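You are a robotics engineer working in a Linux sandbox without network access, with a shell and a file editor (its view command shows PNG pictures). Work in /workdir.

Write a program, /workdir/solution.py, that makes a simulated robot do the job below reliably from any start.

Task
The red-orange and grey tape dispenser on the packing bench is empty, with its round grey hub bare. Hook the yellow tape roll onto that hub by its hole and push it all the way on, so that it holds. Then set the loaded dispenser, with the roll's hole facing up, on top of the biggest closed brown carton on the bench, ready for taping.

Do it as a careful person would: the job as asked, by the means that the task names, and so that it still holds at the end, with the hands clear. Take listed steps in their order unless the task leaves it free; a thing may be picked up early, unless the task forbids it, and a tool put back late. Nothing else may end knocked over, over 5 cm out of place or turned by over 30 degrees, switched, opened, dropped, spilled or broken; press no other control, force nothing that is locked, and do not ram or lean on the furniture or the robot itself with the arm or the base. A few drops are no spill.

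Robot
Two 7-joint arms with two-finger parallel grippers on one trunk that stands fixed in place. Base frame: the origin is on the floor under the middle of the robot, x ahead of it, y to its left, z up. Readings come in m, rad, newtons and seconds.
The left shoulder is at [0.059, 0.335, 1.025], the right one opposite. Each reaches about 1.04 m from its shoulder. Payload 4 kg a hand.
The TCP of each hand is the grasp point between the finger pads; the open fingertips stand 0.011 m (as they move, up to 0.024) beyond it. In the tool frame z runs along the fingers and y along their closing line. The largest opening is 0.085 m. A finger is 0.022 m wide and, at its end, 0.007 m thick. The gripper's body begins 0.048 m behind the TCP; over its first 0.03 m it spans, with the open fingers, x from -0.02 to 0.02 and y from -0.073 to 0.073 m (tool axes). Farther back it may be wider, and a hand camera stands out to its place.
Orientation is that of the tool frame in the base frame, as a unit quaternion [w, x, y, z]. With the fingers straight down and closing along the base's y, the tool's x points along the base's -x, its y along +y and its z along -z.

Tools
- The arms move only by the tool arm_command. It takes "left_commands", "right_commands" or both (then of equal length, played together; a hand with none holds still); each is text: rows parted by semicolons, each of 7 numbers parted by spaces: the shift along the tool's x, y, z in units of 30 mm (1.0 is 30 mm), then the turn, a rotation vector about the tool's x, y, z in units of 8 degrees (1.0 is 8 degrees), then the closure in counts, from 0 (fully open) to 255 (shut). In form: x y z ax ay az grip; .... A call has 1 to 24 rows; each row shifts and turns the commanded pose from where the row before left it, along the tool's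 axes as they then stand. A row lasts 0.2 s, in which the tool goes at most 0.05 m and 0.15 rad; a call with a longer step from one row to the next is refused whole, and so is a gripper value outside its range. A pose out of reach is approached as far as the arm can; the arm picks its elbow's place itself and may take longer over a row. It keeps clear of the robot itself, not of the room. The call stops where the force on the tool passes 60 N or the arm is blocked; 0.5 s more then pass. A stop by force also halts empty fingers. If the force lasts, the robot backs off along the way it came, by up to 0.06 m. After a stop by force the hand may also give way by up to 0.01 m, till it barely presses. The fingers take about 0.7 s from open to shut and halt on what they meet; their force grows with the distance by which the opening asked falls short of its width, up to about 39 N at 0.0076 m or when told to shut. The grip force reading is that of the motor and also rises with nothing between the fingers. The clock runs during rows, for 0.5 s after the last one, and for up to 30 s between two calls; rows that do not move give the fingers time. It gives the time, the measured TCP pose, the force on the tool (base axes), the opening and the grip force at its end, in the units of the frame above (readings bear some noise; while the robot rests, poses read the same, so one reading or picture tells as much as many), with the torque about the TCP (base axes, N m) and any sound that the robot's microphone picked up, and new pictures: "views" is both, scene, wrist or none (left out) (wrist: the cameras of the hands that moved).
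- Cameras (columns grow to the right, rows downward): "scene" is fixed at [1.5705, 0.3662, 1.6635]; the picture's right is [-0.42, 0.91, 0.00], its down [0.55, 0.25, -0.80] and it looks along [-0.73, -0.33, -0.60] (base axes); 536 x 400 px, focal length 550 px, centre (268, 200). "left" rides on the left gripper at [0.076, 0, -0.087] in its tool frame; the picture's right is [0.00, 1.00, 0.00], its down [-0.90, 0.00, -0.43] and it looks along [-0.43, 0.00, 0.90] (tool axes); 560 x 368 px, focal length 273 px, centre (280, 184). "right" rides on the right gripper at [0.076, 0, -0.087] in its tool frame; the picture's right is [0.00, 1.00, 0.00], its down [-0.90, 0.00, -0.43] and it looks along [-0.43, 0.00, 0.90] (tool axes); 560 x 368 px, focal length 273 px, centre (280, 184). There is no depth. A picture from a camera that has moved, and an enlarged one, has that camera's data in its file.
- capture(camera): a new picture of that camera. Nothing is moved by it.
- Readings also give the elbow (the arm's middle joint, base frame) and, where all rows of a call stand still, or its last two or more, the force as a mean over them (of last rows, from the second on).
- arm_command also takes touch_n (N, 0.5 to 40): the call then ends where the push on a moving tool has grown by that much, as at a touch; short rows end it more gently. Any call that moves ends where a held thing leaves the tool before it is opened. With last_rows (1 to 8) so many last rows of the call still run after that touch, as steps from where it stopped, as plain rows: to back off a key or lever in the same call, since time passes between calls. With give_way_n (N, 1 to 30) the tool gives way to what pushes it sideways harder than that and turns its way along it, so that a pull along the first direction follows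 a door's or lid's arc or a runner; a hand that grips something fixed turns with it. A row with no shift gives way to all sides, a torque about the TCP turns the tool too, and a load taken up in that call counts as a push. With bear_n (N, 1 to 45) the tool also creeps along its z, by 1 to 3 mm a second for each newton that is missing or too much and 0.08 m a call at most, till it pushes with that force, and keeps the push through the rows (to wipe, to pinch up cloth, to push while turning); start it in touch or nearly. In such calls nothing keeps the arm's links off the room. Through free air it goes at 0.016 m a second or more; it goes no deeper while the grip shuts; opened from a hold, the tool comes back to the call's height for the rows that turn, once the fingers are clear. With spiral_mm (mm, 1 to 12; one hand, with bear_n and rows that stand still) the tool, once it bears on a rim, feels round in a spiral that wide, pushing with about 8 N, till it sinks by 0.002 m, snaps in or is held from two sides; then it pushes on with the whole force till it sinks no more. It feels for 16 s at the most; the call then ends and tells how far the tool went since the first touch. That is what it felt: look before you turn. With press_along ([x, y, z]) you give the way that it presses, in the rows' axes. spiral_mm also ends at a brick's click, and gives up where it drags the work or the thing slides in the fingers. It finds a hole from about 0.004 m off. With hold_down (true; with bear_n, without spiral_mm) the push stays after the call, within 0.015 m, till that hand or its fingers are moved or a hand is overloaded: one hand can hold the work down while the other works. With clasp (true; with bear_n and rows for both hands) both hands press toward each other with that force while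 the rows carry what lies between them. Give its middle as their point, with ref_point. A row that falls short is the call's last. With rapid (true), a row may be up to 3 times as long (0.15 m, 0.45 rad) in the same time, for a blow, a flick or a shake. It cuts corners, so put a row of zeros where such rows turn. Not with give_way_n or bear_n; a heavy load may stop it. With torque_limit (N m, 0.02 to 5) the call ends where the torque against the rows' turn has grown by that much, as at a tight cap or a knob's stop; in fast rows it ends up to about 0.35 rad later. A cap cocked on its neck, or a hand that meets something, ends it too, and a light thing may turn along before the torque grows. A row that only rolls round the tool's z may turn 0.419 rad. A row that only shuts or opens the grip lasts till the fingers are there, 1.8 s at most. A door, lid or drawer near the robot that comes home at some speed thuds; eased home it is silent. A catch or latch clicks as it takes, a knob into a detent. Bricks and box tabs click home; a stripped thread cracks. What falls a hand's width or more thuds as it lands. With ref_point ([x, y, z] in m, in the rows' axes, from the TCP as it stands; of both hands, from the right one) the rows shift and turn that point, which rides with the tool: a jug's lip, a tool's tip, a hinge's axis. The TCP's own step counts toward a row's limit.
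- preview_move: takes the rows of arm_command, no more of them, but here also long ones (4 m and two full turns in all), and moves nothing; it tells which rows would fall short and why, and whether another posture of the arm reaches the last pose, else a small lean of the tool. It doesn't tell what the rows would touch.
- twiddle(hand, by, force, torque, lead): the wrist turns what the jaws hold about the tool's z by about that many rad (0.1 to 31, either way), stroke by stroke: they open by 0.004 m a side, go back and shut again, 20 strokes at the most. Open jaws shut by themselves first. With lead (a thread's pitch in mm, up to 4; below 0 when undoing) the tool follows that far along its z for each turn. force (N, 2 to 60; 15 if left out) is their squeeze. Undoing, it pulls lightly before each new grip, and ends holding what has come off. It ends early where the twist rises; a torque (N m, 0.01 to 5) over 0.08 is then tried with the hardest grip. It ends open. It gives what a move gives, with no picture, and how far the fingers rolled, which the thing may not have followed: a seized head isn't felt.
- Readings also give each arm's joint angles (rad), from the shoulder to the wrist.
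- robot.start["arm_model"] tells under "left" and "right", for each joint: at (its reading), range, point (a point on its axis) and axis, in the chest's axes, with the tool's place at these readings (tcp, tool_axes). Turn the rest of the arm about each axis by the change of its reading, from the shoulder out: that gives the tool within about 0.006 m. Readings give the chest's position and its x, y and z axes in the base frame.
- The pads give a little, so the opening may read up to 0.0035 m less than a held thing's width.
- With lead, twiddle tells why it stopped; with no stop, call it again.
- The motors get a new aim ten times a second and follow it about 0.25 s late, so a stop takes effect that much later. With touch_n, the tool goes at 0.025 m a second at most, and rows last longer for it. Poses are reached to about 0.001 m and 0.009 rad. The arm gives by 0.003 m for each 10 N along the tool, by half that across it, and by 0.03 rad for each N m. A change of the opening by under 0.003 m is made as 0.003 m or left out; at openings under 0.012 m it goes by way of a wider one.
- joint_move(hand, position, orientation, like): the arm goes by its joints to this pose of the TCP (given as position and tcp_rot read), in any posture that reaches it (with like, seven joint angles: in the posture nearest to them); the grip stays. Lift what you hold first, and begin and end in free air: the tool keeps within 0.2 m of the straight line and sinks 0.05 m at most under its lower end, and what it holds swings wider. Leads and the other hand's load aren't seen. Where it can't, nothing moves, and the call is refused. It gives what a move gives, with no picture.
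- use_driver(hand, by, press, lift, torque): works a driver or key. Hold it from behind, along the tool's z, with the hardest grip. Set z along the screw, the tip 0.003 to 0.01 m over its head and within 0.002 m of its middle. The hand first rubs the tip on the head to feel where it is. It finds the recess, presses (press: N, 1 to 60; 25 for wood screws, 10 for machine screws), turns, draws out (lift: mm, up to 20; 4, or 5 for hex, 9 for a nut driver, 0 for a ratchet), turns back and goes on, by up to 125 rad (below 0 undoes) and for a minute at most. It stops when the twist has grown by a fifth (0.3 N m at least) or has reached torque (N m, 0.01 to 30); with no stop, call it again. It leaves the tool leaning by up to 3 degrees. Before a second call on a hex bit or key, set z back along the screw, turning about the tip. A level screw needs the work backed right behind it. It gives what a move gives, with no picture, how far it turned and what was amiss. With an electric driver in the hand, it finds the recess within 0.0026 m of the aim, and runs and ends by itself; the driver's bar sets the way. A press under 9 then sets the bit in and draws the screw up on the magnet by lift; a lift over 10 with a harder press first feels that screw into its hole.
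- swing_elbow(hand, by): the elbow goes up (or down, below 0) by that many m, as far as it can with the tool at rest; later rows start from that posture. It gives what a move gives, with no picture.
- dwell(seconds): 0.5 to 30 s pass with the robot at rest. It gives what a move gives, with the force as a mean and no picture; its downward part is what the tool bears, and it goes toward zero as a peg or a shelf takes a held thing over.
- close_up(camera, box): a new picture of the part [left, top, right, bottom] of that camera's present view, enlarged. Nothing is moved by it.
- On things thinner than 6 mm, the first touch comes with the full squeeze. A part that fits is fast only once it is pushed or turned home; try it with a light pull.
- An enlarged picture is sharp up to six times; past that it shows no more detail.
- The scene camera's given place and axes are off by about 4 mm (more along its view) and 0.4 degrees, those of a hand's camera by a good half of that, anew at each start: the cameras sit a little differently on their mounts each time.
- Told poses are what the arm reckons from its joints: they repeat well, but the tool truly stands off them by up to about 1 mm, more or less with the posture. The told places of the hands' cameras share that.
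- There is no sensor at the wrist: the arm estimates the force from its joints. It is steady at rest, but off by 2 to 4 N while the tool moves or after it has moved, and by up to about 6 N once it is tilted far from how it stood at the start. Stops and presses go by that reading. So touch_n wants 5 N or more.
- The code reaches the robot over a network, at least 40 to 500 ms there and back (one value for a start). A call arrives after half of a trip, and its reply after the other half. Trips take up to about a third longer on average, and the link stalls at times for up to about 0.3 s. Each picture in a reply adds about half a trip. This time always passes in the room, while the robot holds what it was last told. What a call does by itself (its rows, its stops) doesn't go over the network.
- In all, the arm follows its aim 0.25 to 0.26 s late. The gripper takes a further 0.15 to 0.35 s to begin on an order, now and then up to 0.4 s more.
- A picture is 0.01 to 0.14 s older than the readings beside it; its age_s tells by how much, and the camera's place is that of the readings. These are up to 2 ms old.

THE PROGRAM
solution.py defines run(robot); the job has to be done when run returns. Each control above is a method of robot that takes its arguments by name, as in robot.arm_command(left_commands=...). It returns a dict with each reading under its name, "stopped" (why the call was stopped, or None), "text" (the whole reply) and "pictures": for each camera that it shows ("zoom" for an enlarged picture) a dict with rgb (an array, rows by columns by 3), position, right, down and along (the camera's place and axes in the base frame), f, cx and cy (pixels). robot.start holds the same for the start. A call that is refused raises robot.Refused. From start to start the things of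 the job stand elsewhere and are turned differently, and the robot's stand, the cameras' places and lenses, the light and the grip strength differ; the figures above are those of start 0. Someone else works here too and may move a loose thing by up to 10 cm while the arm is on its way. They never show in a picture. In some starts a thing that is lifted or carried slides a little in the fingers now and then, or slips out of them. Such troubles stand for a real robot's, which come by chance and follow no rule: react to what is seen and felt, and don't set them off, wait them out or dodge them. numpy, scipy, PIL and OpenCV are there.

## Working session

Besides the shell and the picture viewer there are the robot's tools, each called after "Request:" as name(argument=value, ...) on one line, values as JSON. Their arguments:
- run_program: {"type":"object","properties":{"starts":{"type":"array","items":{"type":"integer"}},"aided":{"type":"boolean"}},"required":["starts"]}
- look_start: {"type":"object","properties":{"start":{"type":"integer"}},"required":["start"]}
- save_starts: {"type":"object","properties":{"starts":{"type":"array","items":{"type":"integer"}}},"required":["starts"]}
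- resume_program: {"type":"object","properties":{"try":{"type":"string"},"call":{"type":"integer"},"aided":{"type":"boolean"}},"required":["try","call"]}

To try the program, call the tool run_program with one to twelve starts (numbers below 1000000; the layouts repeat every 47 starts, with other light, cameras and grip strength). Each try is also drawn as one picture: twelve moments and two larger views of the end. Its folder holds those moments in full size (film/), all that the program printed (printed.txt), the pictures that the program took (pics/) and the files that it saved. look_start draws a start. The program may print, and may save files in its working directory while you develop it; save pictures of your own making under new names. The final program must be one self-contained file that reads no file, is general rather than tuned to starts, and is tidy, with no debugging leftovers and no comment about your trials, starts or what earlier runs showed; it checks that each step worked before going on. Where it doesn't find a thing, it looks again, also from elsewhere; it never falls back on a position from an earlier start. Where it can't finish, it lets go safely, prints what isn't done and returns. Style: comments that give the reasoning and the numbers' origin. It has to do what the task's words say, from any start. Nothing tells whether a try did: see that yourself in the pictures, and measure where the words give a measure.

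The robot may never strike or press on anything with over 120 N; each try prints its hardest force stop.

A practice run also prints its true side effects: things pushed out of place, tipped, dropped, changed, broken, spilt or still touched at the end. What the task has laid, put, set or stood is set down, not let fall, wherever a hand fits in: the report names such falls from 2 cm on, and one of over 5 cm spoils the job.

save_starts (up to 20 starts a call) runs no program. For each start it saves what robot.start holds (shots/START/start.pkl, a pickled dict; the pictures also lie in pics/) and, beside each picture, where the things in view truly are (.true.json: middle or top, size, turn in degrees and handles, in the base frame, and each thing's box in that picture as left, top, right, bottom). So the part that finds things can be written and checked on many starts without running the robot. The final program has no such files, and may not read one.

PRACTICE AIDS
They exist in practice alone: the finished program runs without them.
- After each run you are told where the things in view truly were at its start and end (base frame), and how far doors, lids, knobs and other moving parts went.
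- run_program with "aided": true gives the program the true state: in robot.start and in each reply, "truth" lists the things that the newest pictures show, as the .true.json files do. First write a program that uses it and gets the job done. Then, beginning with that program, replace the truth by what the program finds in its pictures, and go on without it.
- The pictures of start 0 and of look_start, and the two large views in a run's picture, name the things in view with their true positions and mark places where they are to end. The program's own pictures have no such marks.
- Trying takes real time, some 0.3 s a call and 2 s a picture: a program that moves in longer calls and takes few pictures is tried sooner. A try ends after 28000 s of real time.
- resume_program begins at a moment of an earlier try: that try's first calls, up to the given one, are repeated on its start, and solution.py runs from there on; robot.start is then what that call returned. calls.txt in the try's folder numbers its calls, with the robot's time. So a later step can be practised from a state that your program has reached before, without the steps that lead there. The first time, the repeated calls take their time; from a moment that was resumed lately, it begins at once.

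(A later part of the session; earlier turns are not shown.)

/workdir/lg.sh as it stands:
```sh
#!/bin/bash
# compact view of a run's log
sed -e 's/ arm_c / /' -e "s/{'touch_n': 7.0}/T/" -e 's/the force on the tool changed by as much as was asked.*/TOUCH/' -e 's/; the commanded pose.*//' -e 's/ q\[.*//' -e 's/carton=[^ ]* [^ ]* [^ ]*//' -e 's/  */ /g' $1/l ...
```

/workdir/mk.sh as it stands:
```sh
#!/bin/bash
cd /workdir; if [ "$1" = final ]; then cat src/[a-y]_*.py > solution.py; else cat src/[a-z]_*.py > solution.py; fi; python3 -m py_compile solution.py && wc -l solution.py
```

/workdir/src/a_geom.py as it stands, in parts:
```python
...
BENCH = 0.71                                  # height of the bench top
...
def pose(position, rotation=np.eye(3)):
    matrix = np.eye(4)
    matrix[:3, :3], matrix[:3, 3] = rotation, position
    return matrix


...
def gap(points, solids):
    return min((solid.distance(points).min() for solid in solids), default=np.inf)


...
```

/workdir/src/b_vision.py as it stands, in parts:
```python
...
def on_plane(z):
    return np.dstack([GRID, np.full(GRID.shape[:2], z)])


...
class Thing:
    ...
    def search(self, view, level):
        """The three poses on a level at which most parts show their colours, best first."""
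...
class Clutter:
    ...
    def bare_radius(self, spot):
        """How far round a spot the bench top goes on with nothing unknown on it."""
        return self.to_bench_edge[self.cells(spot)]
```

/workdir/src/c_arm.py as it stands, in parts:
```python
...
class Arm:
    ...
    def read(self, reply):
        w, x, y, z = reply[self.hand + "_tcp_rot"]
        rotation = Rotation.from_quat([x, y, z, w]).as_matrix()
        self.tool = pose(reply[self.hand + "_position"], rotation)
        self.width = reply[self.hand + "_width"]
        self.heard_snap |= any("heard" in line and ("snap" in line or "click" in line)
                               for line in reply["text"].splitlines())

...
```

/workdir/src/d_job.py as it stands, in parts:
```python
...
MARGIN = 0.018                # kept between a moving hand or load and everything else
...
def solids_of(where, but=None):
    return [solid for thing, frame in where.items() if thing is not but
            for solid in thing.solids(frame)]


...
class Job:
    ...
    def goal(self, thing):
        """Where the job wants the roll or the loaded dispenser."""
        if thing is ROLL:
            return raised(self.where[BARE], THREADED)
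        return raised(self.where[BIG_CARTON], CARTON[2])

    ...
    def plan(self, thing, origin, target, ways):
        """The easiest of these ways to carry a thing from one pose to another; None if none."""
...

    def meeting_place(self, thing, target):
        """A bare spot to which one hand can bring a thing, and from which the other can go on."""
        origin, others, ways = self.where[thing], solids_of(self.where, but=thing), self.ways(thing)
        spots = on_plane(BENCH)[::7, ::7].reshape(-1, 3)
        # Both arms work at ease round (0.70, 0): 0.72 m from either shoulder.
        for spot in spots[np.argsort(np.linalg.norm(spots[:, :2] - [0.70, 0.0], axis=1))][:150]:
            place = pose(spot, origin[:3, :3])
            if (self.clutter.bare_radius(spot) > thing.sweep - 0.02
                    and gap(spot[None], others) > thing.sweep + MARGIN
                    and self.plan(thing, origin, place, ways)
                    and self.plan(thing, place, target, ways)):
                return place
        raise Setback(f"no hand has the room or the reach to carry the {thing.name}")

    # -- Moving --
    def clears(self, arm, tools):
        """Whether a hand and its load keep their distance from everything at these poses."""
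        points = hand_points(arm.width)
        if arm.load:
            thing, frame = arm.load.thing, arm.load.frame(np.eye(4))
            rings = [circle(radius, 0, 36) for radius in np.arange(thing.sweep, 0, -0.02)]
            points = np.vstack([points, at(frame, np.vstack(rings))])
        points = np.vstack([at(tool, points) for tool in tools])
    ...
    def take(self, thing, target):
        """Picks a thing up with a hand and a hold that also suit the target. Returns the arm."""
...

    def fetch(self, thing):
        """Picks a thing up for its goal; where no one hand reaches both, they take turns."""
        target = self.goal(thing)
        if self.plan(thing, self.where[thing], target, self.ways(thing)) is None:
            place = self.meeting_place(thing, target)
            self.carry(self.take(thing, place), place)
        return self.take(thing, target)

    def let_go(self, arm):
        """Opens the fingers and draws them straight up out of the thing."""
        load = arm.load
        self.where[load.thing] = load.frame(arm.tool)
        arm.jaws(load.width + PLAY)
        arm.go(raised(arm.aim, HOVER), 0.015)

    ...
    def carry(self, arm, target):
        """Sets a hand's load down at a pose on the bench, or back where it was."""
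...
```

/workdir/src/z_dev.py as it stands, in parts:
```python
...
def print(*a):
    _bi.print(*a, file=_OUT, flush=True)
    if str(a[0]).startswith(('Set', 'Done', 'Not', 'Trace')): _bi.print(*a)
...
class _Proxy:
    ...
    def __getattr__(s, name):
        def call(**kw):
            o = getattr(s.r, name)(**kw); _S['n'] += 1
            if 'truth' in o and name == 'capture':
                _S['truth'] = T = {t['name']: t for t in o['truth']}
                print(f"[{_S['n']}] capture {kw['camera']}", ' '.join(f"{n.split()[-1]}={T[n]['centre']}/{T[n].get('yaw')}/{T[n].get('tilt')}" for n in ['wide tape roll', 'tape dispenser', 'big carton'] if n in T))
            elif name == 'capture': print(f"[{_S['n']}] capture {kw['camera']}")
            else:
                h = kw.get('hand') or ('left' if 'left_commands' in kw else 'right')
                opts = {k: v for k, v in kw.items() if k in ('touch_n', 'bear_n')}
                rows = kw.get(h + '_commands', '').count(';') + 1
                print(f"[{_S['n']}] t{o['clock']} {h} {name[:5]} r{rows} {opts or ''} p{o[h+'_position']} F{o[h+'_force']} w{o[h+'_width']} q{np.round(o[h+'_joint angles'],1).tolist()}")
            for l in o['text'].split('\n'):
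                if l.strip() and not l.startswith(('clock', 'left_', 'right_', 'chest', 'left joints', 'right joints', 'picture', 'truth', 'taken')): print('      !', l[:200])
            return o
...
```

```bash
cd /workdir && python3 - <<'EOF'
s=open('src/d_job.py').read()
a=s.index('    def meeting_place'); b=s.index('    # -- Moving --')
s=s[:a]+'''    def meeting_place(self, thing, target, effort):
        """A bare spot where a thing can change hands, each leg within an effort; None if none."""
        origin, others, ways = self.where[thing], solids_of(self.where, but=thing), self.ways(thing)
        spots = on_plane(BENCH)[::7, ::7].reshape(-1, 3)
        spots = [spot for spot in spots if self.clutter.bare_radius(spot) > thing.sweep - 0.02
                 and gap(spot[None], others) > thing.sweep + MARGIN]
        # Both arms work at ease round (0.70, 0): 0.72 m from either shoulder.
        for spot in sorted(spots, key=lambda spot: np.hypot(spot[0] - 0.70, spot[1]))[:20]:
            place = pose(spot, origin[:3, :3])
            legs = (self.plan(thing, *leg, ways) for leg in ((origin, place), (place, target)))
            if all(way and way.effort < effort for way in legs):
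                return place
        return None

'''+s[b:]
a=s.index('    def fetch'); b=s.index('    def let_go')
s=s[:a]+'''    def fetch(self, thing):
        """Picks a thing up for its goal. Where no one hand reaches both well, they take turns."""
        target = self.goal(thing)
        way = self.plan(thing, self.where[thing], target, self.ways(thing))
        if way is None or way.effort > 8:                     # an arm at the end of its reach
            place = self.meeting_place(thing, target, way.effort - 3 if way else np.inf)
            if place is not None:
                self.carry(self.take(thing, place), place)
        return self.take(thing, target)

'''+s[b:]
open('src/d_job.py','w').write(s)
EOF
./mk.sh
```

```text
1225 solution.py
```

Request:
run_program(starts=[28,44,42,34,38,41,15,30], aided=true)

```text
start 28: the program ran to its end; ended at 127 s after 63 calls; force stops 0; side effects: none; picture: runs/016_start28/film.png
truly, at the start (base frame, m): dispenser hub middle [0.889, 0.18, 0.743], turned to -0.0 degrees (shut 0.0, open 360.0); tape dispenser middle [0.909, 0.172, 0.749], turned -78.0 degrees; big carton middle [0.943, -0.153, 0.775], turned -10.0 degrees
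truly, at the end (base frame, m): dispenser hub middle [0.946, -0.139, 0.873], turned to -10.0 degrees (shut 0.0, open 360.0); tape dispenser middle [0.96, -0.155, 0.879], turned -105.0 degrees; big carton middle [0.943, -0.153, 0.775], turned -10.0 degrees; packing carton front flap middle [0.92, 0.465, 0.87], turned to 6.0 degrees (shut -90.0, open 60.0)
truly, parts that move: dispenser hub turns from 0 (shut) to 360 (open) degrees: -0 at the start, -10 to 3.5 on the way, -10 at the end; packing carton front flap turns from -90 (shut) to 60 (open) degrees: 6 at the start, 6 to 6 on the way, 6 at the end; packing carton right flap turns from -90 (shut) to 60 (open) degrees: 5 at the start, 5 to 5 on the way, 5 at the end; packing carton back flap turns from -90 (shut) to 60 (open) degrees: 4 at the start, 4 to 4 on the way, 4 at the end; packing carton left flap turns from -90 (shut) to 60 (open) degrees: 7 at the start, 7 to 7 on the way, 7 at the end; sheet end turns from -120 (shut) to 120 (open) degrees: 0 at the start, 0 to 0 on the way, 0 at the end; sheet end turns from -120 (shut) to 120 (open) degrees: 0 at the start, 0 to 0 on the way, 0 at the end; sheet end turns from -120 (shut) to 120 (open) degrees: 0 at the start, 0 to 0 on the way, 0 at the end
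Done: the loaded dispenser stands on the big carton.

start 44: the program ran to its end; ended at 137 s after 68 calls; force stops 0; side effects: none; picture: runs/016_start44/film.png
truly, at the start (base frame, m): dispenser hub middle [0.933, 0.125, 0.743], turned to -0.0 degrees (shut 0.0, open 360.0); tape dispenser middle [0.914, 0.134, 0.749], turned 97.0 degrees; big carton middle [0.806, -0.309, 0.775], turned -3.0 degrees
truly, at the end (base frame, m): dispenser hub middle [0.806, -0.324, 0.873], turned to 7.5 degrees (shut 0.0, open 360.0); tape dispenser middle [0.802, -0.303, 0.879], turned 44.0 degrees; big carton middle [0.806, -0.309, 0.775], turned -3.0 degrees; wide tape roll middle [0.806, -0.324, 0.873], turned -142.0 degrees; packing carton front flap middle [0.92, 0.465, 0.87], turned to 6.0 degrees (shut -90.0, open 60.0)
truly, parts that move: dispenser hub turns from 0 (shut) to 360 (open) degrees: -0 at the start, -1.5 to 9.5 on the way, 7.5 at the end; packing carton front flap turns from -90 (shut) to 60 (open) degrees: 6 at the start, 6 to 6 on the way, 6 at the end; packing carton right flap turns from -90 (shut) to 60 (open) degrees: 5 at the start, 5 to 5 on the way, 5 at the end; packing carton back flap turns from -90 (shut) to 60 (open) degrees: 4 at the start, 4 to 4 on the way, 4 at the end; packing carton left flap turns from -90 (shut) to 60 (open) degrees: 7 at the start, 7 to 7 on the way, 7 at the end; sheet end turns from -120 (shut) to 120 (open) degrees: 0 at the start, 0 to 0 on the way, 0 at the end
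Done: the loaded dispenser stands on the big carton.

start 42: the program ran to its end; ended at 91 s after 48 calls; force stops 0; side effects: none; picture: runs/016_start42/film.png
truly, at the start (base frame, m): dispenser hub middle [0.859, 0.179, 0.743], turned to -0.0 degrees (shut 0.0, open 360.0); tape dispenser middle [0.872, 0.196, 0.749], turned -4.0 degrees; big carton middle [0.883, -0.171, 0.775], turned 50.0 degrees; wide tape roll middle [0.72, 0.33, 0.74], turned -90.0 degrees
truly, at the end (base frame, m): dispenser hub middle [0.87, -0.168, 0.873], turned to 11.4 degrees (shut 0.0, open 360.0); tape dispenser middle [0.89, -0.162, 0.879], turned -41.0 degrees; big carton middle [0.883, -0.171, 0.775], turned 50.0 degrees; wide tape roll middle [0.87, -0.168, 0.873], turned -133.0 degrees; packing carton front flap middle [0.92, 0.515, 0.87], turned to 6.0 degrees (shut -90.0, open 60.0)
truly, parts that move: dispenser hub turns from 0 (shut) to 360 (open) degrees: -0 at the start, -0 to 11.4 on the way, 11.4 at the end; packing carton front flap turns from -90 (shut) to 60 (open) degrees: 6 at the start, 6 to 6 on the way, 6 at the end; packing carton right flap turns from -90 (shut) to 60 (open) degrees: 5 at the start, 5 to 5 on the way, 5 at the end; packing carton back flap turns from -90 (shut) to 60 (open) degrees: 4 at the start, 4 to 4 on the way, 4 at the end; packing carton left flap turns from -90 (shut) to 60 (open) degrees: 7 at the start, 7 to 7 on the way, 7 at the end; sheet end turns from -120 (shut) to 120 (open) degrees: 0 at the start, 0 to 0 on the way, 0 at the end; sheet end turns from -120 (shut) to 120 (open) degrees: 0 at the start, 0 to 0 on the way, 0 at the end; sheet end turns from -120 (shut) to 120 (open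) degrees: 0 at the start, 0 to 0 on the way, 0 at the end
Done: the loaded dispenser stands on the big carton.

start 34: the program ran to its end; ended at 113 s after 49 calls; force stops 0; side effects: none; picture: runs/016_start34/film.png
truly, at the start (base frame, m): dispenser hub middle [0.913, 0.035, 0.743], turned to -0.0 degrees (shut 0.0, open 360.0); tape dispenser middle [0.921, 0.055, 0.749], turned 10.0 degrees; big carton middle [0.978, -0.242, 0.775], turned 97.0 degrees
truly, at the end (base frame, m): dispenser hub middle [0.97, -0.252, 0.873], turned to 7.8 degrees (shut 0.0, open 360.0); tape dispenser middle [0.98, -0.233, 0.879], turned 3.0 degrees; big carton middle [0.978, -0.242, 0.775], turned 97.0 degrees
truly, parts that move: dispenser hub turns from 0 (shut) to 360 (open) degrees: -0 at the start, -2.4 to 8.4 on the way, 7.8 at the end; packing carton right flap turns from -90 (shut) to 60 (open) degrees: 5 at the start, 5 to 5 on the way, 5 at the end; packing carton front flap turns from -90 (shut) to 60 (open) degrees: 6 at the start, 6 to 6 on the way, 6 at the end; packing carton back flap turns from -90 (shut) to 60 (open) degrees: 4 at the start, 4 to 4 on the way, 4 at the end; packing carton left flap turns from -90 (shut) to 60 (open) degrees: 7 at the start, 7 to 7 on the way, 7 at the end; sheet end turns from -120 (shut) to 120 (open) degrees: 0 at the start, 0 to 0 on the way, 0 at the end; sheet end turns from -120 (shut) to 120 (open) degrees: 0 at the start, 0 to 0 on the way, 0 at the end; sheet end turns from -120 (shut) to 120 (open) degrees: 0 at the start, 0 to 0 on the way, 0 at the end
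Done: the loaded dispenser stands on the big carton.

start 38: the program ran to its end; ended at 98 s after 49 calls; force stops 0; side effects: none; picture: runs/016_start38/film.png
truly, at the start (base frame, m): dispenser hub middle [0.722, 0.041, 0.743], turned to -0.0 degrees (shut 0.0, open 360.0); tape dispenser middle [0.725, 0.02, 0.749], turned -140.0 degrees; big carton middle [0.999, -0.196, 0.775], turned -54.0 degrees; wide tape roll middle [0.77, 0.28, 0.74], turned -90.0 degrees
truly, at the end (base frame, m): dispenser hub middle [0.997, -0.186, 0.873], turned to 0.6 degrees (shut 0.0, open 360.0); tape dispenser middle [0.994, -0.207, 0.879], turned -155.0 degrees; big carton middle [0.999, -0.196, 0.775], turned -54.0 degrees
truly, parts that move: dispenser hub turns from 0 (shut) to 360 (open) degrees: -0 at the start, -0.5 to 0.7 on the way, 0.6 at the end; packing carton front flap turns from -90 (shut) to 60 (open) degrees: 6 at the start, 6 to 6 on the way, 6 at the end; packing carton right flap turns from -90 (shut) to 60 (open) degrees: 5 at the start, 5 to 5 on the way, 5 at the end; packing carton left flap turns from -90 (shut) to 60 (open) degrees: 7 at the start, 7 to 7 on the way, 7 at the end; packing carton back flap turns from -90 (shut) to 60 (open) degrees: 4 at the start, 4 to 4 on the way, 4 at the end; parcel scale tare button slides from 0 (shut) to 2 (open) mm: -0 at the start, -0 to -0 on the way, -0 at the end; sheet end turns from -120 (shut) to 120 (open) degrees: 0 at the start, 0 to 0 on the way, 0 at the end; sheet end turns from -120 (shut) to 120 (open) degrees: 0 at the start, 0 to 0 on the way, 0 at the end
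Done: the loaded dispenser stands on the big carton.

start 41: the program ran to its end; ended at 121 s after 62 calls; force stops 0; side effects: none; picture: runs/016_start41/film.png
truly, at the start (base frame, m): dispenser hub middle [0.851, 0.009, 0.743], turned to -0.0 degrees (shut 0.0, open 360.0); tape dispenser middle [0.844, 0.029, 0.749], turned 52.0 degrees; big carton middle [0.856, -0.213, 0.775], turned 111.0 degrees; wide tape roll middle [0.67, 0.33, 0.74], turned -90.0 degrees
truly, at the end (base frame, m): dispenser hub middle [0.86, -0.222, 0.873], turned to 11.3 degrees (shut 0.0, open 360.0); tape dispenser middle [0.848, -0.204, 0.879], turned 67.0 degrees; big carton middle [0.856, -0.213, 0.775], turned 111.0 degrees; wide tape roll middle [0.86, -0.222, 0.873], turned -83.0 degrees; packing carton front flap middle [0.87, 0.515, 0.87], turned to 6.0 degrees (shut -90.0, open 60.0); packing carton right flap middle [0.93, 0.431, 0.866], turned to 5.0 degrees (shut -90.0, open 60.0)
truly, parts that move: dispenser hub turns from 0 (shut) to 360 (open) degrees: -0 at the start, -1.7 to 11.3 on the way, 11.3 at the end; packing carton front flap turns from -90 (shut) to 60 (open) degrees: 6 at the start, 6 to 6 on the way, 6 at the end; packing carton right flap turns from -90 (shut) to 60 (open) degrees: 5 at the start, 5 to 5 on the way, 5 at the end; packing carton back flap turns from -90 (shut) to 60 (open) degrees: 4 at the start, 4 to 4 on the way, 4 at the end; packing carton left flap turns from -90 (shut) to 60 (open) degrees: 7 at the start, 7 to 7 on the way, 7 at the end; sheet end turns from -120 (shut) to 120 (open) degrees: 0 at the start, 0 to 0 on the way, 0 at the end; sheet end turns from -120 (shut) to 120 (open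) degrees: 0 at the start, 0 to 0 on the way, 0 at the end; sheet end turns from -120 (shut) to 120 (open) degrees: -0 at the start, -0 to -0 on the way, -0 at the end
Done: the loaded dispenser stands on the big carton.

start 15: the program ran to its end; ended at 107 s after 55 calls; force stops 0; side effects: none; picture: runs/016_start15/film.png
truly, at the start (base frame, m): dispenser hub middle [0.642, 0.152, 0.743], turned to -0.0 degrees (shut 0.0, open 360.0); tape dispenser middle [0.632, 0.133, 0.749], turned -175.0 degrees; big carton middle [0.955, -0.096, 0.775], turned -27.0 degrees; wide tape roll middle [0.72, 0.33, 0.74], turned -90.0 degrees
truly, at the end (base frame, m): dispenser hub middle [0.967, -0.089, 0.873], turned to -6.0 degrees (shut 0.0, open 360.0); tape dispenser middle [0.957, -0.108, 0.879], turned -176.0 degrees; big carton middle [0.955, -0.096, 0.775], turned -27.0 degrees; packing carton front flap middle [0.92, 0.515, 0.87], turned to 6.0 degrees (shut -90.0, open 60.0)
truly, parts that move: dispenser hub turns from 0 (shut) to 360 (open) degrees: -0 at the start, -9.1 to -0 on the way, -6 at the end; packing carton front flap turns from -90 (shut) to 60 (open) degrees: 6 at the start, 6 to 6 on the way, 6 at the end; packing carton right flap turns from -90 (shut) to 60 (open) degrees: 5 at the start, 5 to 5 on the way, 5 at the end; packing carton left flap turns from -90 (shut) to 60 (open) degrees: 7 at the start, 7 to 7 on the way, 7 at the end; packing carton back flap turns from -90 (shut) to 60 (open) degrees: 4 at the start, 4 to 4 on the way, 4 at the end; sheet end turns from -120 (shut) to 120 (open) degrees: 0 at the start, 0 to 0 on the way, 0 at the end; sheet end turns from -120 (shut) to 120 (open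) degrees: 0 at the start, 0 to 0 on the way, 0 at the end; sheet end turns from -120 (shut) to 120 (open) degrees: 0 at the start, 0 to 0 on the way, 0 at the end
Done: the loaded dispenser stands on the big carton.

start 30: the program ran to its end; ended at 110 s after 52 calls; force stops 0; side effects: none; picture: runs/016_start30/film.png
truly, at the start (base frame, m): dispenser hub middle [0.83, -0.119, 0.743], turned to -0.0 degrees (shut 0.0, open 360.0); tape dispenser middle [0.845, -0.104, 0.749], turned -13.0 degrees; big carton middle [0.715, -0.32, 0.775], turned -35.0 degrees; wide tape roll middle [0.67, 0.23, 0.74], turned -90.0 degrees
truly, at the end (base frame, m): dispenser hub middle [0.704, -0.319, 0.873], turned to -0.8 degrees (shut 0.0, open 360.0); tape dispenser middle [0.721, -0.306, 0.879], turned -20.0 degrees; big carton middle [0.715, -0.32, 0.775], turned -35.0 degrees; wide tape roll middle [0.704, -0.319, 0.873], turned -117.0 degrees; packing carton front flap middle [0.87, 0.415, 0.87], turned to 6.0 degrees (shut -90.0, open 60.0); packing carton right flap middle [0.93, 0.33, 0.866], turned to 5.0 degrees (shut -90.0, open 60.0); packing carton left flap middle [0.93, 0.5, 0.866], turned to 7.0 degrees (shut -90.0, open 60.0)
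truly, parts that move: dispenser hub turns from 0 (shut) to 360 (open) degrees: -0 at the start, -8.3 to -0 on the way, -0.8 at the end; packing carton front flap turns from -90 (shut) to 60 (open) degrees: 6 at the start, 6 to 6 on the way, 6 at the end; packing carton right flap turns from -90 (shut) to 60 (open) degrees: 5 at the start, 5 to 5 on the way, 5 at the end; packing carton left flap turns from -90 (shut) to 60 (open) degrees: 7 at the start, 7 to 7 on the way, 7 at the end; packing carton back flap turns from -90 (shut) to 60 (open) degrees: 4 at the start, 4 to 4 on the way, 4 at the end; sheet end turns from -120 (shut) to 120 (open) degrees: 0 at the start, 0 to 0 on the way, 0 at the end; sheet end turns from -120 (shut) to 120 (open) degrees: 0 at the start, 0 to 0 on the way, 0 at the end; sheet end turns from -120 (shut) to 120 (open) degrees: 0 at the start, 0 to 0 on the way, 0 at the end
Done: the loaded dispenser stands on the big carton.
```

```bash
cd /workdir && cat > dg.py <<'EOF'
import sys,re,glob
for d in sorted(sum([glob.glob(f'runs/{a}*') for a in sys.argv[1:]],[])):
    try: L=open(d+'/log.txt').read().split('\n')
    except FileNotFoundError: continue
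    steps=''.join({'survey':'S','take':'t','thread_roll':'T','push_home':'P','deliver':'D','meeting_place':'M','unload':'U','stand_back':'','set_down':'d','let_go':'l'}.get(l[3:],'?') for l in L if l.startswith('== '))
    fits=[re.match(r'\s+fit \[(\d+)\] (.*) q([\d.]+) .* tilt ([\d.]+)',l) for l in L]; fits=[m for m in fits if m]
    best={}
    for m in fits: k=(m[1],m[2]); best[k]=max(best.get(k,(0,0)),(float(m[3]),float(m[4])))
    low=[f'{k[1].split()[-1]}[{k[0]}]{v[0]}' for k,v in best.items() if v[0]<0.65]
    tilt=max((v[1] for v in best.values()),default=0)
    F=max(abs(float(x)) for l in L for m in [re.search(r' F\[(.*?)\]',l)] if m for x in m[1].split(','))
    print(d[5:],steps,'hubs',sum(k[1]=='hub' for k in best),'snap',sum('snap' in l for l in L),'bear',sum('bear_n' in l for l in L),f'tilt {tilt} F{F}',' '.join(low),[l[:70] for l in L if l.startswith(('Setback','Not','Trace')) or ('!' in l and 'snap' not in l and 'changed by' not in l)])
EOF
python3 dg.py 016; ./lg.sh runs/016_start41 | sed -n '18,62p' | cut -c1-150
```

```text
016_start15 STtlPDtdlS hubs 1 snap 1 bear 4 tilt 1.0 F34.8 hub[44]0.63 carton[44]0.62 ['      ! stops so far: 1', '      ! stopped in row 8 (right hand): the arm was blocked (hand on so', '      ! stops so far: 1', '      ! stops so far: 1', '      ! stops so far: 1', '      ! stops so far: 1', '      ! stops so far: 1', '      ! stops so far: 1', '      ! stops so far: 1', '      ! stops so far: 1', '      ! stops so far: 1', '      ! stops so far: 1', '      ! stops so far: 1', '      ! stops so far: 1', '      ! stops so far: 1', '      ! stops so far: 1', '      ! stops so far: 1', '      ! stops so far: 1', '      ! stops so far: 1', '      ! stops so far: 1']
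016_start28 STtlPDMtdltdlS hubs 1 snap 1 bear 0 tilt 1.1 F4.9 dispenser[45]0.59 carton[53]0.55 []
016_start30 STtlPDtdlS hubs 1 snap 1 bear 4 tilt 0.7 F24.7  ['      ! stops so far: 1', '      ! stopped in row 8 (right hand): the arm was blocked (hand on so', '      ! stops so far: 2', '      ! stopped in row 8 (right hand): the arm was blocked (hand on so', '      ! stops so far: 2', '      ! stops so far: 2', '      ! stops so far: 2', '      ! stops so far: 2', '      ! stops so far: 2', '      ! stops so far: 2', '      ! stops so far: 2', '      ! stops so far: 2', '      ! stops so far: 2', '      ! stops so far: 2', '      ! stops so far: 2', '      ! stops so far: 2', '      ! stops so far: 2', '      ! stops so far: 2', '      ! stops so far: 2']
016_start34 STtlPDtdlS hubs 1 snap 1 bear 0 tilt 0.9 F5.1  []
016_start38 STtlPDtdlS hubs 1 snap 1 bear 0 tilt 0.6 F4.3  []
016_start41 STtlPDtdlS hubs 2 snap 1 bear 4 tilt 0.6 F25.1  ['      ! stops so far: 1', '      ! stopped in row 8 (right hand): the arm was blocked (hand on so', '      ! stops so far: 2', '      ! stopped in row 8 (right hand): the arm was blocked (hand on so', '      ! stops so far: 2', '      ! stops so far: 2', '      ! stops so far: 2', '      ! stops so far: 2', '      ! stops so far: 2', '      ! stops so far: 2', '      ! stops so far: 2', '      ! stops so far: 2', '      ! stops so far: 2', '      ! stops so far: 2', '      ! stops so far: 2', '      ! stops so far: 2', '      ! stops so far: 2', '      ! stops so far: 2', '      ! stops so far: 2', '      ! stops so far: 2', '      ! stops so far: 2', '      ! stops so far: 2']
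016_start42 STtlPDtdlS hubs 1 snap 1 bear 0 tilt 1.1 F3.2  []
016_start44 STtlPDMtdltdlS hubs 1 snap 1 bear 4 tilt 1.2 F24.6  ['      ! stops so far: 1', '      ! stopped in row 8 (left hand): the arm was blocked (hand on som', '      ! stops so far: 2', '      ! stopped in row 8 (left hand): the arm was blocked (hand on som', '      ! stops so far: 2', '      ! stops so far: 2', '      ! stops so far: 2', '      ! stops so far: 2', '      ! stops so far: 2', '      ! stops so far: 2', '      ! stops so far: 2', '      ! stops so far: 2', '      ! stops so far: 2', '      ! stops so far: 2', '      ! stops so far: 2', '      ! stops so far: 2', '      ! stops so far: 2', '      ! stops so far: 2', '      ! stops so far: 2', '      ! stops so far: 2', '      ! stops so far: 2', '      ! stops so far: 2', '      ! stops so far: 2', '      ! stops so far: 2', '      ! stops so far: 2', '      ! stops so far: 2', '      ! stops so far: 2', '      ! stops so far: 2', '      ! stops so far: 2', '      ! stops so far: 2', '      ! stops so far: 2', '      ! stops so far: 2', '      ! stops so far: 2']
== thread_roll
== take
[6] t26.2 left r7 p[0.6682, 0.2853, 0.8328] F[0.0, -1.4, 1.4] w0.0851
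[7] t27.7 left r1 p[0.6674, 0.285, 0.8324] F[0.0, -2.5, 0.8] w0.0465
[8] capture left roll=[0.67, 0.33, 0.74]/-90.0/0 dispenser=[0.844, 0.029, 0.749]/52.0/0 
 fit [8] roll q0.95 [0.6707 0.3307 0.71 ] yaw 44 tilt 0.0 err [0.7 0.7 0. ]
[9] t29.3 left r2 p[0.6627, 0.2854, 0.8123] F[1.2, -2.5, 0.6] w0.0465
[10] t32.2 left r11 T p[0.6634, 0.2859, 0.772] F[0.0, -1.5, 0.5] w0.0465
[11] t34.4 left r1 p[0.6633, 0.2856, 0.7723] F[-0.8, -2.2, 0.4] w0.0241
[12] t35.6 left r3 p[0.663, 0.2852, 0.7927] F[1.0, -2.1, -0.9] w0.0241
[13] t36.7 left r1 p[0.6631, 0.2852, 0.8022] F[-0.6, -2.1, -3.1] w0.0241
[14] t39.9 left r12 p[0.866, 0.0943, 0.8753] F[-0.4, -1.1, -0.3] w0.0241
[15] capture left roll=[0.892, 0.134, 0.844]/-115.0/1 dispenser=[0.844, 0.029, 0.749]/52.0/0 
 fit [15] roll q0.99 [0.8938 0.1343 0.8129] yaw 18 tilt 0.5 err [ 1.6 0.2 -1.1]
 fit [15] roll q0.99 [0.8938 0.1343 0.813 ] yaw 18 tilt 0.5 err [ 1.5 0.2 -1. ]
 fit [15] dispenser q1.00 [0.8523 0.0089 0.7095] yaw 51 tilt 0.0 err [ 1.3 -0.1 -0.5]
 fit [15] hub q1.00 [0.8523 0.0089 0.7095] yaw 51 tilt 0.0 err [ 1.3 -0.1 -0.5]
[16] t42.4 left r6 p[0.8273, -0.0291, 0.875] F[0.3, -2.3, -1.8] w0.0241
[17] capture left roll=[0.852, 0.009, 0.843]/-115.0/1 dispenser=[0.844, 0.029, 0.749]/52.0/0 
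 fit [17] roll q0.99 [0.854 0.0099 0.8122] yaw 17 tilt 0.5 err [ 1.8 0.8 -0.8]
 fit [17] roll q0.99 [0.854 0.0099 0.8122] yaw 16 tilt 0.4 err [ 1.8 0.8 -0.8]
[18] t44.1 left r3 p[0.8274, -0.0286, 0.8518] F[0.9, -2.6, -2.3] w0.0241
[19] t46.5 left r21 T p[0.8285, -0.0294, 0.8398] F[0.1, -2.9, 0.6] w0.0241
 ! stopped in row 8 (left hand): TOUCH
[20] t48.0 left r4 p[0.8248, -0.0287, 0.8758] F[1.4, -2.5, -2.4] w0.0241
[21] t50.0 left r6 p[0.8583, 0.0976, 0.8758] F[0.9, -2.5, 0.6] w0.0241
[22] capture left roll=[0.882, 0.138, 0.844]/-112.0/0 dispenser=[0.844, 0.029, 0.749]/52.0/0 
 fit [22] roll q0.99 [0.8838 0.1391 0.8118] yaw 18 tilt 0.3 err [ 1.9 1. -2.2]
 fit [22] roll q0.99 [0.8838 0.1391 0.8118] yaw 18 tilt 0.2 err [ 1.9 1.1 -2.3]
 fit [22] dispenser q1.00 [0.8523 0.0091 0.7095] yaw 51 tilt 0.0 err [ 1.3 0.1 -0.5]
 fit [22] hub q1.00 [0.8523 0.0091 0.7095] yaw 51 tilt 0.0 err [ 1.3 0.1 -0.5]
[23] t52.4 left r6 p[0.826, -0.0314, 0.8767] F[1.1, -0.7, -1.4] w0.0234
[24] capture left roll=[0.85, 0.009, 0.845]/-111.0/0 dispenser=[0.844, 0.029, 0.749]/52.0/0 
 fit [24] roll q0.99 [0.8512 0.0099 0.8135] yaw 17 tilt 0.2 err [ 1.1 0.8 -1.5]
 fit [24] roll q0.99 [0.8513 0.01 0.8134] yaw 17 tilt 0.3 err [ 1.2 0.8 -1.6]
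[25] t54.1 left r3 p[0.8264, -0.0308, 0.8527] F[0.9, -1.3, -1.3] w0.0234
[26] t58.5 left r21 T p[0.826, -0.0307, 0.8037] F[-0.2, -3.2, 0.2] w0.0234
 ! stopped in row 19 (left hand): TOUCH
[27] t59.4 left r1 p[0.8261, -0.0307, 0.8062] F[-0.1, -3.4, -1.0] w0.0234
== let_go
[28] t60.7 left r1 p[0.8261, -0.0308, 0.8066] F[0.5, -3.5, 0.5] w0.0458
[29] t62.4 left r5 p[0.8253, -0.0303, 0.8666] F[-1.6, -1.5, -0.1] w0.0458
== push_home
[30] t66.0 left r13 p[0.5698, 0.3597, 1.081] F[0.5, -2.2, 0.9] w0.0458
[31] t69.6 right r14 p[0.8534, 0.0097, 0.8475] F[-1.2, -0.6, 1.9] w0.0851
```

```bash
cd /workdir && sed -i "s/'snap' not in l and/'snap' not in l and 'so far' not in l and/" dg.py; sed -i "s/'truth', 'taken')/'truth', 'taken', 'stops so')/" src/z_dev.py; for s in 15 30 41 44; do echo "#### $s"; ./lg.sh runs/016_start$s | grep -v "so far" | sed -n '/== push_home/,/== deliver/p' | grep -v "^== " | tail -n +3 | cut -c1-170; done
```

```text
#### 15
[25] capture right roll=[0.642, 0.151, 0.745]/-106.0/0 dispenser=[0.633, 0.133, 0.749]/-175.0/0 
 fit [25] roll q0.98 [0.6431 0.1524 0.7176] yaw -172 tilt 0.0 err [1.1 1.4 2.6]
[26] t57.2 right r3 p[0.6463, 0.1576, 0.8085] F[0.2, -0.7, -0.3] w0.0852
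[27] t60.0 right r11 T p[0.6464, 0.1575, 0.7888] F[0.0, -0.7, 1.0] w0.0852
 ! stopped in row 11 (right hand): TOUCH
[28] t62.1 right r8 {'bear_n': 15} p[0.647, 0.1578, 0.7888] F[-3.2, -3.8, 15.2] w0.0856
[29] t64.3 right r8 {'bear_n': 25} p[0.6479, 0.1586, 0.7885] F[-6.1, -5.6, 25.0] w0.0856
[30] t66.4 right r8 {'bear_n': 35} p[0.6494, 0.1597, 0.7883] F[-7.1, -8.9, 34.8] w0.0856
[31] t69.1 right r8 {'bear_n': 45} p[0.6533, 0.1621, 0.7878] F[1.3, -1.6, 1.8] w0.0852
 ! heard: snap
 ! stopped in row 8 (right hand): the arm was blocked (hand on something outside)
[32] t70.4 right r4 p[0.6526, 0.1619, 0.8467] F[-1.3, -0.5, -1.2] w0.0852
#### 30
[25] capture right roll=[0.832, -0.121, 0.745]/-110.0/0 dispenser=[0.847, -0.106, 0.749]/-13.0/0 
 fit [25] roll q1.00 [ 0.8299 -0.1209 0.7117] yaw -14 tilt 0.0 err [-2.1 0.1 -3.3]
[26] t61.9 right r4 p[0.8322, -0.1192, 0.8025] F[-0.5, -0.2, -0.1] w0.0851
[27] t64.4 right r9 T p[0.8323, -0.1186, 0.7895] F[-0.4, -0.3, 1.5] w0.0851
 ! stopped in row 9 (right hand): TOUCH
[28] t66.8 right r8 {'bear_n': 15} p[0.8333, -0.1187, 0.7892] F[-6.6, -1.9, 15.6] w0.0855
[29] t69.1 right r8 {'bear_n': 25} p[0.8351, -0.1182, 0.789] F[-10.2, -2.6, 24.7] w0.0855
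[30] t71.9 right r8 {'bear_n': 35} p[0.8388, -0.1177, 0.7895] F[0.2, 0.8, 2.0] w0.0851
 ! stopped in row 8 (right hand): the arm was blocked (hand on something outside)
[31] t74.8 right r8 {'bear_n': 45} p[0.8471, -0.1163, 0.7884] F[-1.3, 0.8, 1.9] w0.0851
 ! heard: snap
 ! stopped in row 8 (right hand): the arm was blocked (hand on something outside)
[32] t76.5 right r5 p[0.8466, -0.1153, 0.8472] F[-0.7, 1.0, -1.1] w0.0851
#### 41
[32] capture right roll=[0.85, 0.01, 0.745]/-111.0/0 dispenser=[0.843, 0.03, 0.749]/51.0/0 
 fit [32] roll q1.00 [0.8497 0.0064 0.7148] yaw 51 tilt 0.0 err [-0.3 -3.6 -0.2]
[33] t71.4 right r3 p[0.8508, 0.0076, 0.8062] F[2.0, 1.2, 0.1] w0.0851
[34] t73.7 right r10 T p[0.8506, 0.0071, 0.7897] F[-0.6, -1.0, 3.4] w0.0851
 ! stopped in row 8 (right hand): TOUCH
[35] t76.0 right r8 {'bear_n': 15} p[0.8522, 0.0081, 0.7894] F[-6.1, -3.1, 15.0] w0.0858
[36] t78.2 right r8 {'bear_n': 25} p[0.8534, 0.0087, 0.7895] F[-8.8, -5.2, 25.1] w0.0858
[37] t81.0 right r8 {'bear_n': 35} p[0.8564, 0.0095, 0.7897] F[0.1, -1.4, 4.3] w0.0851
 ! stopped in row 8 (right hand): the arm was blocked (hand on something outside)
[38] t83.8 right r8 {'bear_n': 45} p[0.8647, 0.0133, 0.7887] F[1.3, 1.4, 4.8] w0.0851
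 ! heard: snap
 ! stopped in row 8 (right hand): the arm was blocked (hand on something outside)
[39] t85.5 right r5 p[0.8639, 0.0138, 0.847] F[1.2, 0.5, 2.2] w0.0851
#### 44
[25] capture left roll=[0.933, 0.124, 0.745]/-98.0/0 dispenser=[0.914, 0.133, 0.749]/97.0/0 
 fit [25] roll q0.99 [0.9348 0.1216 0.7115] yaw 98 tilt 0.0 err [ 1.8 -2.4 -3.5]
[26] t57.1 left r4 p[0.9338, 0.1221, 0.8019] F[-1.5, 0.4, 1.8] w0.0848
[27] t59.6 left r9 T p[0.9351, 0.1219, 0.7901] F[-1.9, 0.5, 2.4] w0.0848
 ! stopped in row 9 (left hand): TOUCH
[28] t61.8 left r8 {'bear_n': 15} p[0.9357, 0.1218, 0.7896] F[-6.2, 1.4, 14.9] w0.0855
[29] t64.1 left r8 {'bear_n': 25} p[0.9378, 0.1214, 0.7893] F[-10.3, 1.8, 24.6] w0.0855
[30] t66.8 left r8 {'bear_n': 35} p[0.9412, 0.1208, 0.7897] F[-3.5, 0.2, 3.7] w0.0852
 ! stopped in row 8 (left hand): the arm was blocked (hand on something outside)
[31] t69.6 left r8 {'bear_n': 45} p[0.9499, 0.1194, 0.7885] F[-2.1, -0.6, 2.9] w0.0852
 ! heard: snap
 ! stopped in row 8 (left hand): the arm was blocked (hand on something outside)
[32] t71.3 left r5 p[0.95, 0.1203, 0.8474] F[-1.5, -0.5, 0.2] w0.0848
```

```bash
cd /workdir && cat > exp_push.py <<'EOF'
import numpy as np
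from scipy.spatial.transform import Rotation
H='right'
def run(robot):
    o=robot.start
    def R():
        w,x,y,z=o[H+'_tcp_rot']; return Rotation.from_quat([x,y,z,w]).as_matrix()
    def show(tag):
        z=R()[:,2]
        print(tag,o['clock'],o[H+'_position'],'F',o[H+'_force'],'M',o[H+'_moment'],'lean %.1f'%np.degrees(np.arccos(-z[2])),(o['stopped'] or '')[-60:],[l for l in o['text'].split('\n') if 'heard' in l])
    def mv(v,n,**k):
        nonlocal o
        d=R().T@np.array(v)/0.03/n
        o=robot.arm_command(**{H+'_commands':'; '.join([f"{d[0]:.4f} {d[1]:.4f} {d[2]:.4f} 0 0 0 0"]*n)},**k); show((v,{a:b for a,b in k.items() if a!='press_along'}))
    def truth():
        T={t['name']:t for t in robot.capture(camera=H)['truth']}; print('   ',[(T[n]['centre'],T[n].get('tilt')) for n in ('wide tape roll','dispenser hub')])
    show('start')
    for k in range(12):
        h=R()[:,2]*[1,1,0]; h/=np.linalg.norm(h)
        lat=np.dot(o[H+'_force'],h)
        mv(list(np.round(h*(lat*0.0002-0.0007)+[0,0,-0.0015],4)),1)
        if 'heard' in o['text'] or o['stopped']: break
    truth()
EOF
cp exp_push.py solution.py
```

```text
(no output)
```

Request:
resume_program(try="016_start30", call=27, aided=true)

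```text
start 30: the program ran to its end; ended at 76 s after 13 calls; force stops 0; side effects: dispenser roll is still touched; picture: runs/017_start30/film.png
truly, at the start (base frame, m): dispenser hub middle [0.83, -0.119, 0.743], turned to -0.0 degrees (shut 0.0, open 360.0); tape dispenser middle [0.845, -0.104, 0.749], turned -13.0 degrees; big carton middle [0.715, -0.32, 0.775], turned -35.0 degrees; wide tape roll middle [0.67, 0.23, 0.74], turned -90.0 degrees
truly, at the end (base frame, m): dispenser hub middle [0.832, -0.121, 0.743], turned to -1.1 degrees (shut 0.0, open 360.0); tape dispenser middle [0.847, -0.106, 0.749], turned -13.0 degrees; big carton middle [0.715, -0.32, 0.775], turned -35.0 degrees; wide tape roll middle [0.832, -0.121, 0.744], turned -110.0 degrees; paper strip middle [1.065, -0.167, 0.711], its own corners [[1.045, -0.163, 0.71], [1.082, -0.177, 0.71], [1.085, -0.172, 0.71], [1.048, -0.157, 0.71]], 100% lying open; small carton middle [1.174, -0.147, 0.755], turned -90.0 degrees; small carton middle [1.17, -0.028, 0.755], turned -91.0 degrees; fragile label middle [1.151, -0.286, 0.713], turned -79.0 degrees; small carton middle [1.171, 0.084, 0.755], turned -91.0 degrees; label sheet middle [1.189, -0.324, 0.712], turned -79.0 degrees
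truly, parts that move: dispenser hub turns from 0 (shut) to 360 (open) degrees: -0 at the start, -1.1 to -0 on the way, -1.1 at the end
start 64.4 [0.8323, -0.1186, 0.7896] F [-0.4, -0.3, 1.5] M [-0.04, -0.12, 0.1] lean 30.0 ose now lies on the row's line, as far along as the tool got []
([np.float64(-0.0007), np.float64(-0.0005), np.float64(-0.0015)], {}) 65.3 [0.8318, -0.1191, 0.7894] F [-0.4, 0.3, 3.9] M [-0.16, -0.19, 0.09] lean 30.3  []
([np.float64(-0.0006), np.float64(-0.0004), np.float64(-0.0015)], {}) 66.3 [0.8316, -0.1191, 0.7894] F [0.4, 0.8, 4.6] M [-0.12, -0.17, 0.09] lean 30.3  []
([np.float64(-0.0004), np.float64(-0.0003), np.float64(-0.0015)], {}) 67.2 [0.8314, -0.1191, 0.7894] F [0.5, 1.5, 6.2] M [-0.1, -0.16, 0.1] lean 30.5  []
([np.float64(-0.0004), np.float64(-0.0003), np.float64(-0.0015)], {}) 68.2 [0.8314, -0.1192, 0.7894] F [0.0, 1.3, 7.2] M [-0.09, -0.14, 0.09] lean 30.5  []
([np.float64(-0.0005), np.float64(-0.0003), np.float64(-0.0015)], {}) 69.1 [0.8313, -0.1192, 0.7893] F [0.0, 2.0, 8.9] M [-0.08, -0.14, 0.1] lean 30.6  []
([np.float64(-0.0004), np.float64(-0.0003), np.float64(-0.0015)], {}) 70.0 [0.831, -0.1193, 0.7893] F [1.0, 1.8, 9.5] M [-0.05, -0.13, 0.1] lean 30.7  []
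([np.float64(-0.0003), np.float64(-0.0002), np.float64(-0.0015)], {}) 71.0 [0.831, -0.1194, 0.7893] F [0.1, 1.5, 11.6] M [-0.05, -0.1, 0.09] lean 30.8  []
([np.float64(-0.0004), np.float64(-0.0003), np.float64(-0.0015)], {}) 71.9 [0.8309, -0.1194, 0.7893] F [0.5, 2.3, 12.2] M [-0.04, -0.1, 0.1] lean 30.8  []
([np.float64(-0.0003), np.float64(-0.0002), np.float64(-0.0015)], {}) 72.8 [0.8309, -0.1195, 0.7892] F [-0.7, 2.0, 14.3] M [-0.04, -0.07, 0.11] lean 31.0  []
([np.float64(-0.0005), np.float64(-0.0003), np.float64(-0.0015)], {}) 73.8 [0.8311, -0.1196, 0.7892] F [-1.3, 1.8, 15.4] M [-0.04, -0.06, 0.1] lean 31.0  []
([np.float64(-0.0006), np.float64(-0.0004), np.float64(-0.0015)], {}) 74.7 [0.8311, -0.1197, 0.7892] F [-0.5, 2.4, 16.6] M [-0.01, -0.06, 0.1] lean 31.2  []
([np.float64(-0.0004), np.float64(-0.0003), np.float64(-0.0015)], {}) 75.6 [0.8311, -0.1197, 0.7892] F [-1.1, 2.2, 17.6] M [0.0, -0.05, 0.1] lean 31.2  []
    [([0.832, -0.121, 0.744], 0), ([0.832, -0.121, 0.743], None)]
```

```bash
cd /workdir && python3 - <<'EOF'
s=open('exp_push.py').read()
a=s.index("    for k in range(12)")
s=s[:a].replace("show((v,{a:b for a,b in k.items() if a!='press_along'}))","show(k.get('bear_n',''))")+'''    last=2
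    for F in (10,15,20,24,28,31,34,37,40,43,45,45):
        h=R()[:,2]*[1,1,0]; h/=np.linalg.norm(h)
        lat=np.array(o[H+'_force'])*[1,1,0]
        mv(lat*0.0003-h*0.0004*max(F-o[H+'_force'][2],0),8,bear_n=F,press_along=(-R()[2]).tolist())
        if 'heard' in o['text']: break
    truth()
'''
open('exp_push.py','w').write(s)
EOF
cp exp_push.py solution.py
```

```text
(no output)
```

Request:
resume_program(try="016_start30", call=27, aided=true)

```text
start 30: the program ran to its end; ended at 85 s after 9 calls; force stops 0; side effects: dispenser roll is still touched; picture: runs/018_start30/film.png
truly, at the start (base frame, m): dispenser hub middle [0.83, -0.119, 0.743], turned to -0.0 degrees (shut 0.0, open 360.0); tape dispenser middle [0.845, -0.104, 0.749], turned -13.0 degrees; big carton middle [0.715, -0.32, 0.775], turned -35.0 degrees; wide tape roll middle [0.67, 0.23, 0.74], turned -90.0 degrees
truly, at the end (base frame, m): dispenser hub middle [0.832, -0.121, 0.743], turned to -3.1 degrees (shut 0.0, open 360.0); tape dispenser middle [0.847, -0.106, 0.749], turned -13.0 degrees; big carton middle [0.715, -0.32, 0.775], turned -35.0 degrees; wide tape roll middle [0.832, -0.121, 0.743], turned -112.0 degrees; paper strip middle [1.065, -0.167, 0.711], its own corners [[1.045, -0.163, 0.71], [1.082, -0.177, 0.71], [1.085, -0.172, 0.71], [1.048, -0.157, 0.71]], 100% lying open; small carton middle [1.174, -0.147, 0.755], turned -90.0 degrees; small carton middle [1.17, -0.028, 0.755], turned -91.0 degrees; fragile label middle [1.151, -0.286, 0.713], turned -79.0 degrees; packing carton front flap middle [0.87, 0.415, 0.87], turned to 6.0 degrees (shut -90.0, open 60.0); small carton middle [1.171, 0.084, 0.755], turned -91.0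 degrees; label sheet middle [1.189, -0.324, 0.712], turned -79.0 degrees; packing carton right flap middle [0.93, 0.33, 0.866], turned to 5.0 degrees (shut -90.0, open 60.0); packing carton left flap middle [0.93, 0.5, 0.866], turned to 7.0 degrees (shut -90.0, open 60.0)
truly, parts that move: dispenser hub turns from 0 (shut) to 360 (open) degrees: -0 at the start, -3.1 to -0 on the way, -3.1 at the end; packing carton front flap turns from -90 (shut) to 60 (open) degrees: 6 at the start, 6 to 6 on the way, 6 at the end; packing carton right flap turns from -90 (shut) to 60 (open) degrees: 5 at the start, 5 to 5 on the way, 5 at the end; packing carton left flap turns from -90 (shut) to 60 (open) degrees: 7 at the start, 7 to 7 on the way, 7 at the end
start 64.4 [0.8323, -0.1186, 0.7896] F [-0.4, -0.3, 1.5] M [-0.04, -0.12, 0.1] lean 30.0 ose now lies on the row's line, as far along as the tool got []
10 66.8 [0.8319, -0.1189, 0.7894] F [0.7, 1.5, 9.4] M [-0.04, 0.0, 0.15] lean 30.8  []
15 69.1 [0.8318, -0.1191, 0.7893] F [0.8, 2.4, 14.5] M [0.02, 0.05, 0.15] lean 31.2  []
20 71.4 [0.8317, -0.1192, 0.7891] F [0.7, 2.2, 19.3] M [0.07, 0.1, 0.14] lean 31.6  []
24 73.8 [0.8316, -0.1193, 0.789] F [1.4, 2.5, 22.7] M [0.08, 0.13, 0.16] lean 31.8  []
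28 76.1 [0.8316, -0.1193, 0.7889] F [-0.4, 1.5, 27.6] M [0.11, 0.19, 0.15] lean 32.0  []
31 78.9 [0.832, -0.1196, 0.7895] F [-1.0, 1.4, 1.9] M [-0.05, 0.01, 0.09] lean 32.3 mething outside); the commanded pose is now the measured one []
34 81.8 [0.8318, -0.1204, 0.7896] F [-1.0, 0.6, 4.3] M [0.11, 0.11, 0.06] lean 34.7 mething outside); the commanded pose is now the measured one []
37 84.6 [0.8321, -0.1208, 0.7887] F [-1.1, -0.2, 3.5] M [0.09, -0.03, 0.04] lean 37.1 mething outside); the commanded pose is now the measured one ['heard: snap']
    [([0.832, -0.121, 0.743], 0), ([0.832, -0.121, 0.743], None)]
```

```bash
cd /workdir && python3 - <<'EOF'
s=open('exp_push.py').read()
a=s.index("    last=2")
s=s[:a].replace("show(k.get('bear_n',''))","show(k.get('bear_n',k.get('touch_n','')))")+'''    h=R()[:,2]*[1,1,0]; h/=np.linalg.norm(h)
    mv(-h*0.0004*18,8,bear_n=20,press_along=(-R()[2]).tolist())
    o=robot.dwell(seconds=1); show('dwell')
    mv([0,0,0.012],2); 
    mv([0,0,0.012],2); 
    mv(h*0.0004*18,2); 
    mv([0,0,-0.04],12,touch_n=7)
    for F in (20,26,30,34,37,40):
        mv((-h*0.4+[0,0,-1])*0.07,24,touch_n=F)
        if 'heard' in o['text']: break
    truth()
    mv((-h*0.4+[0,0,-1])*0.012,3)
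    mv((-h*0.4+[0,0,-1])*0.07,24,touch_n=40)
    mv([0,0,0.012],2); 
'''
open('exp_push.py','w').write(s)
EOF
cp exp_push.py solution.py
```

```text
(no output)
```

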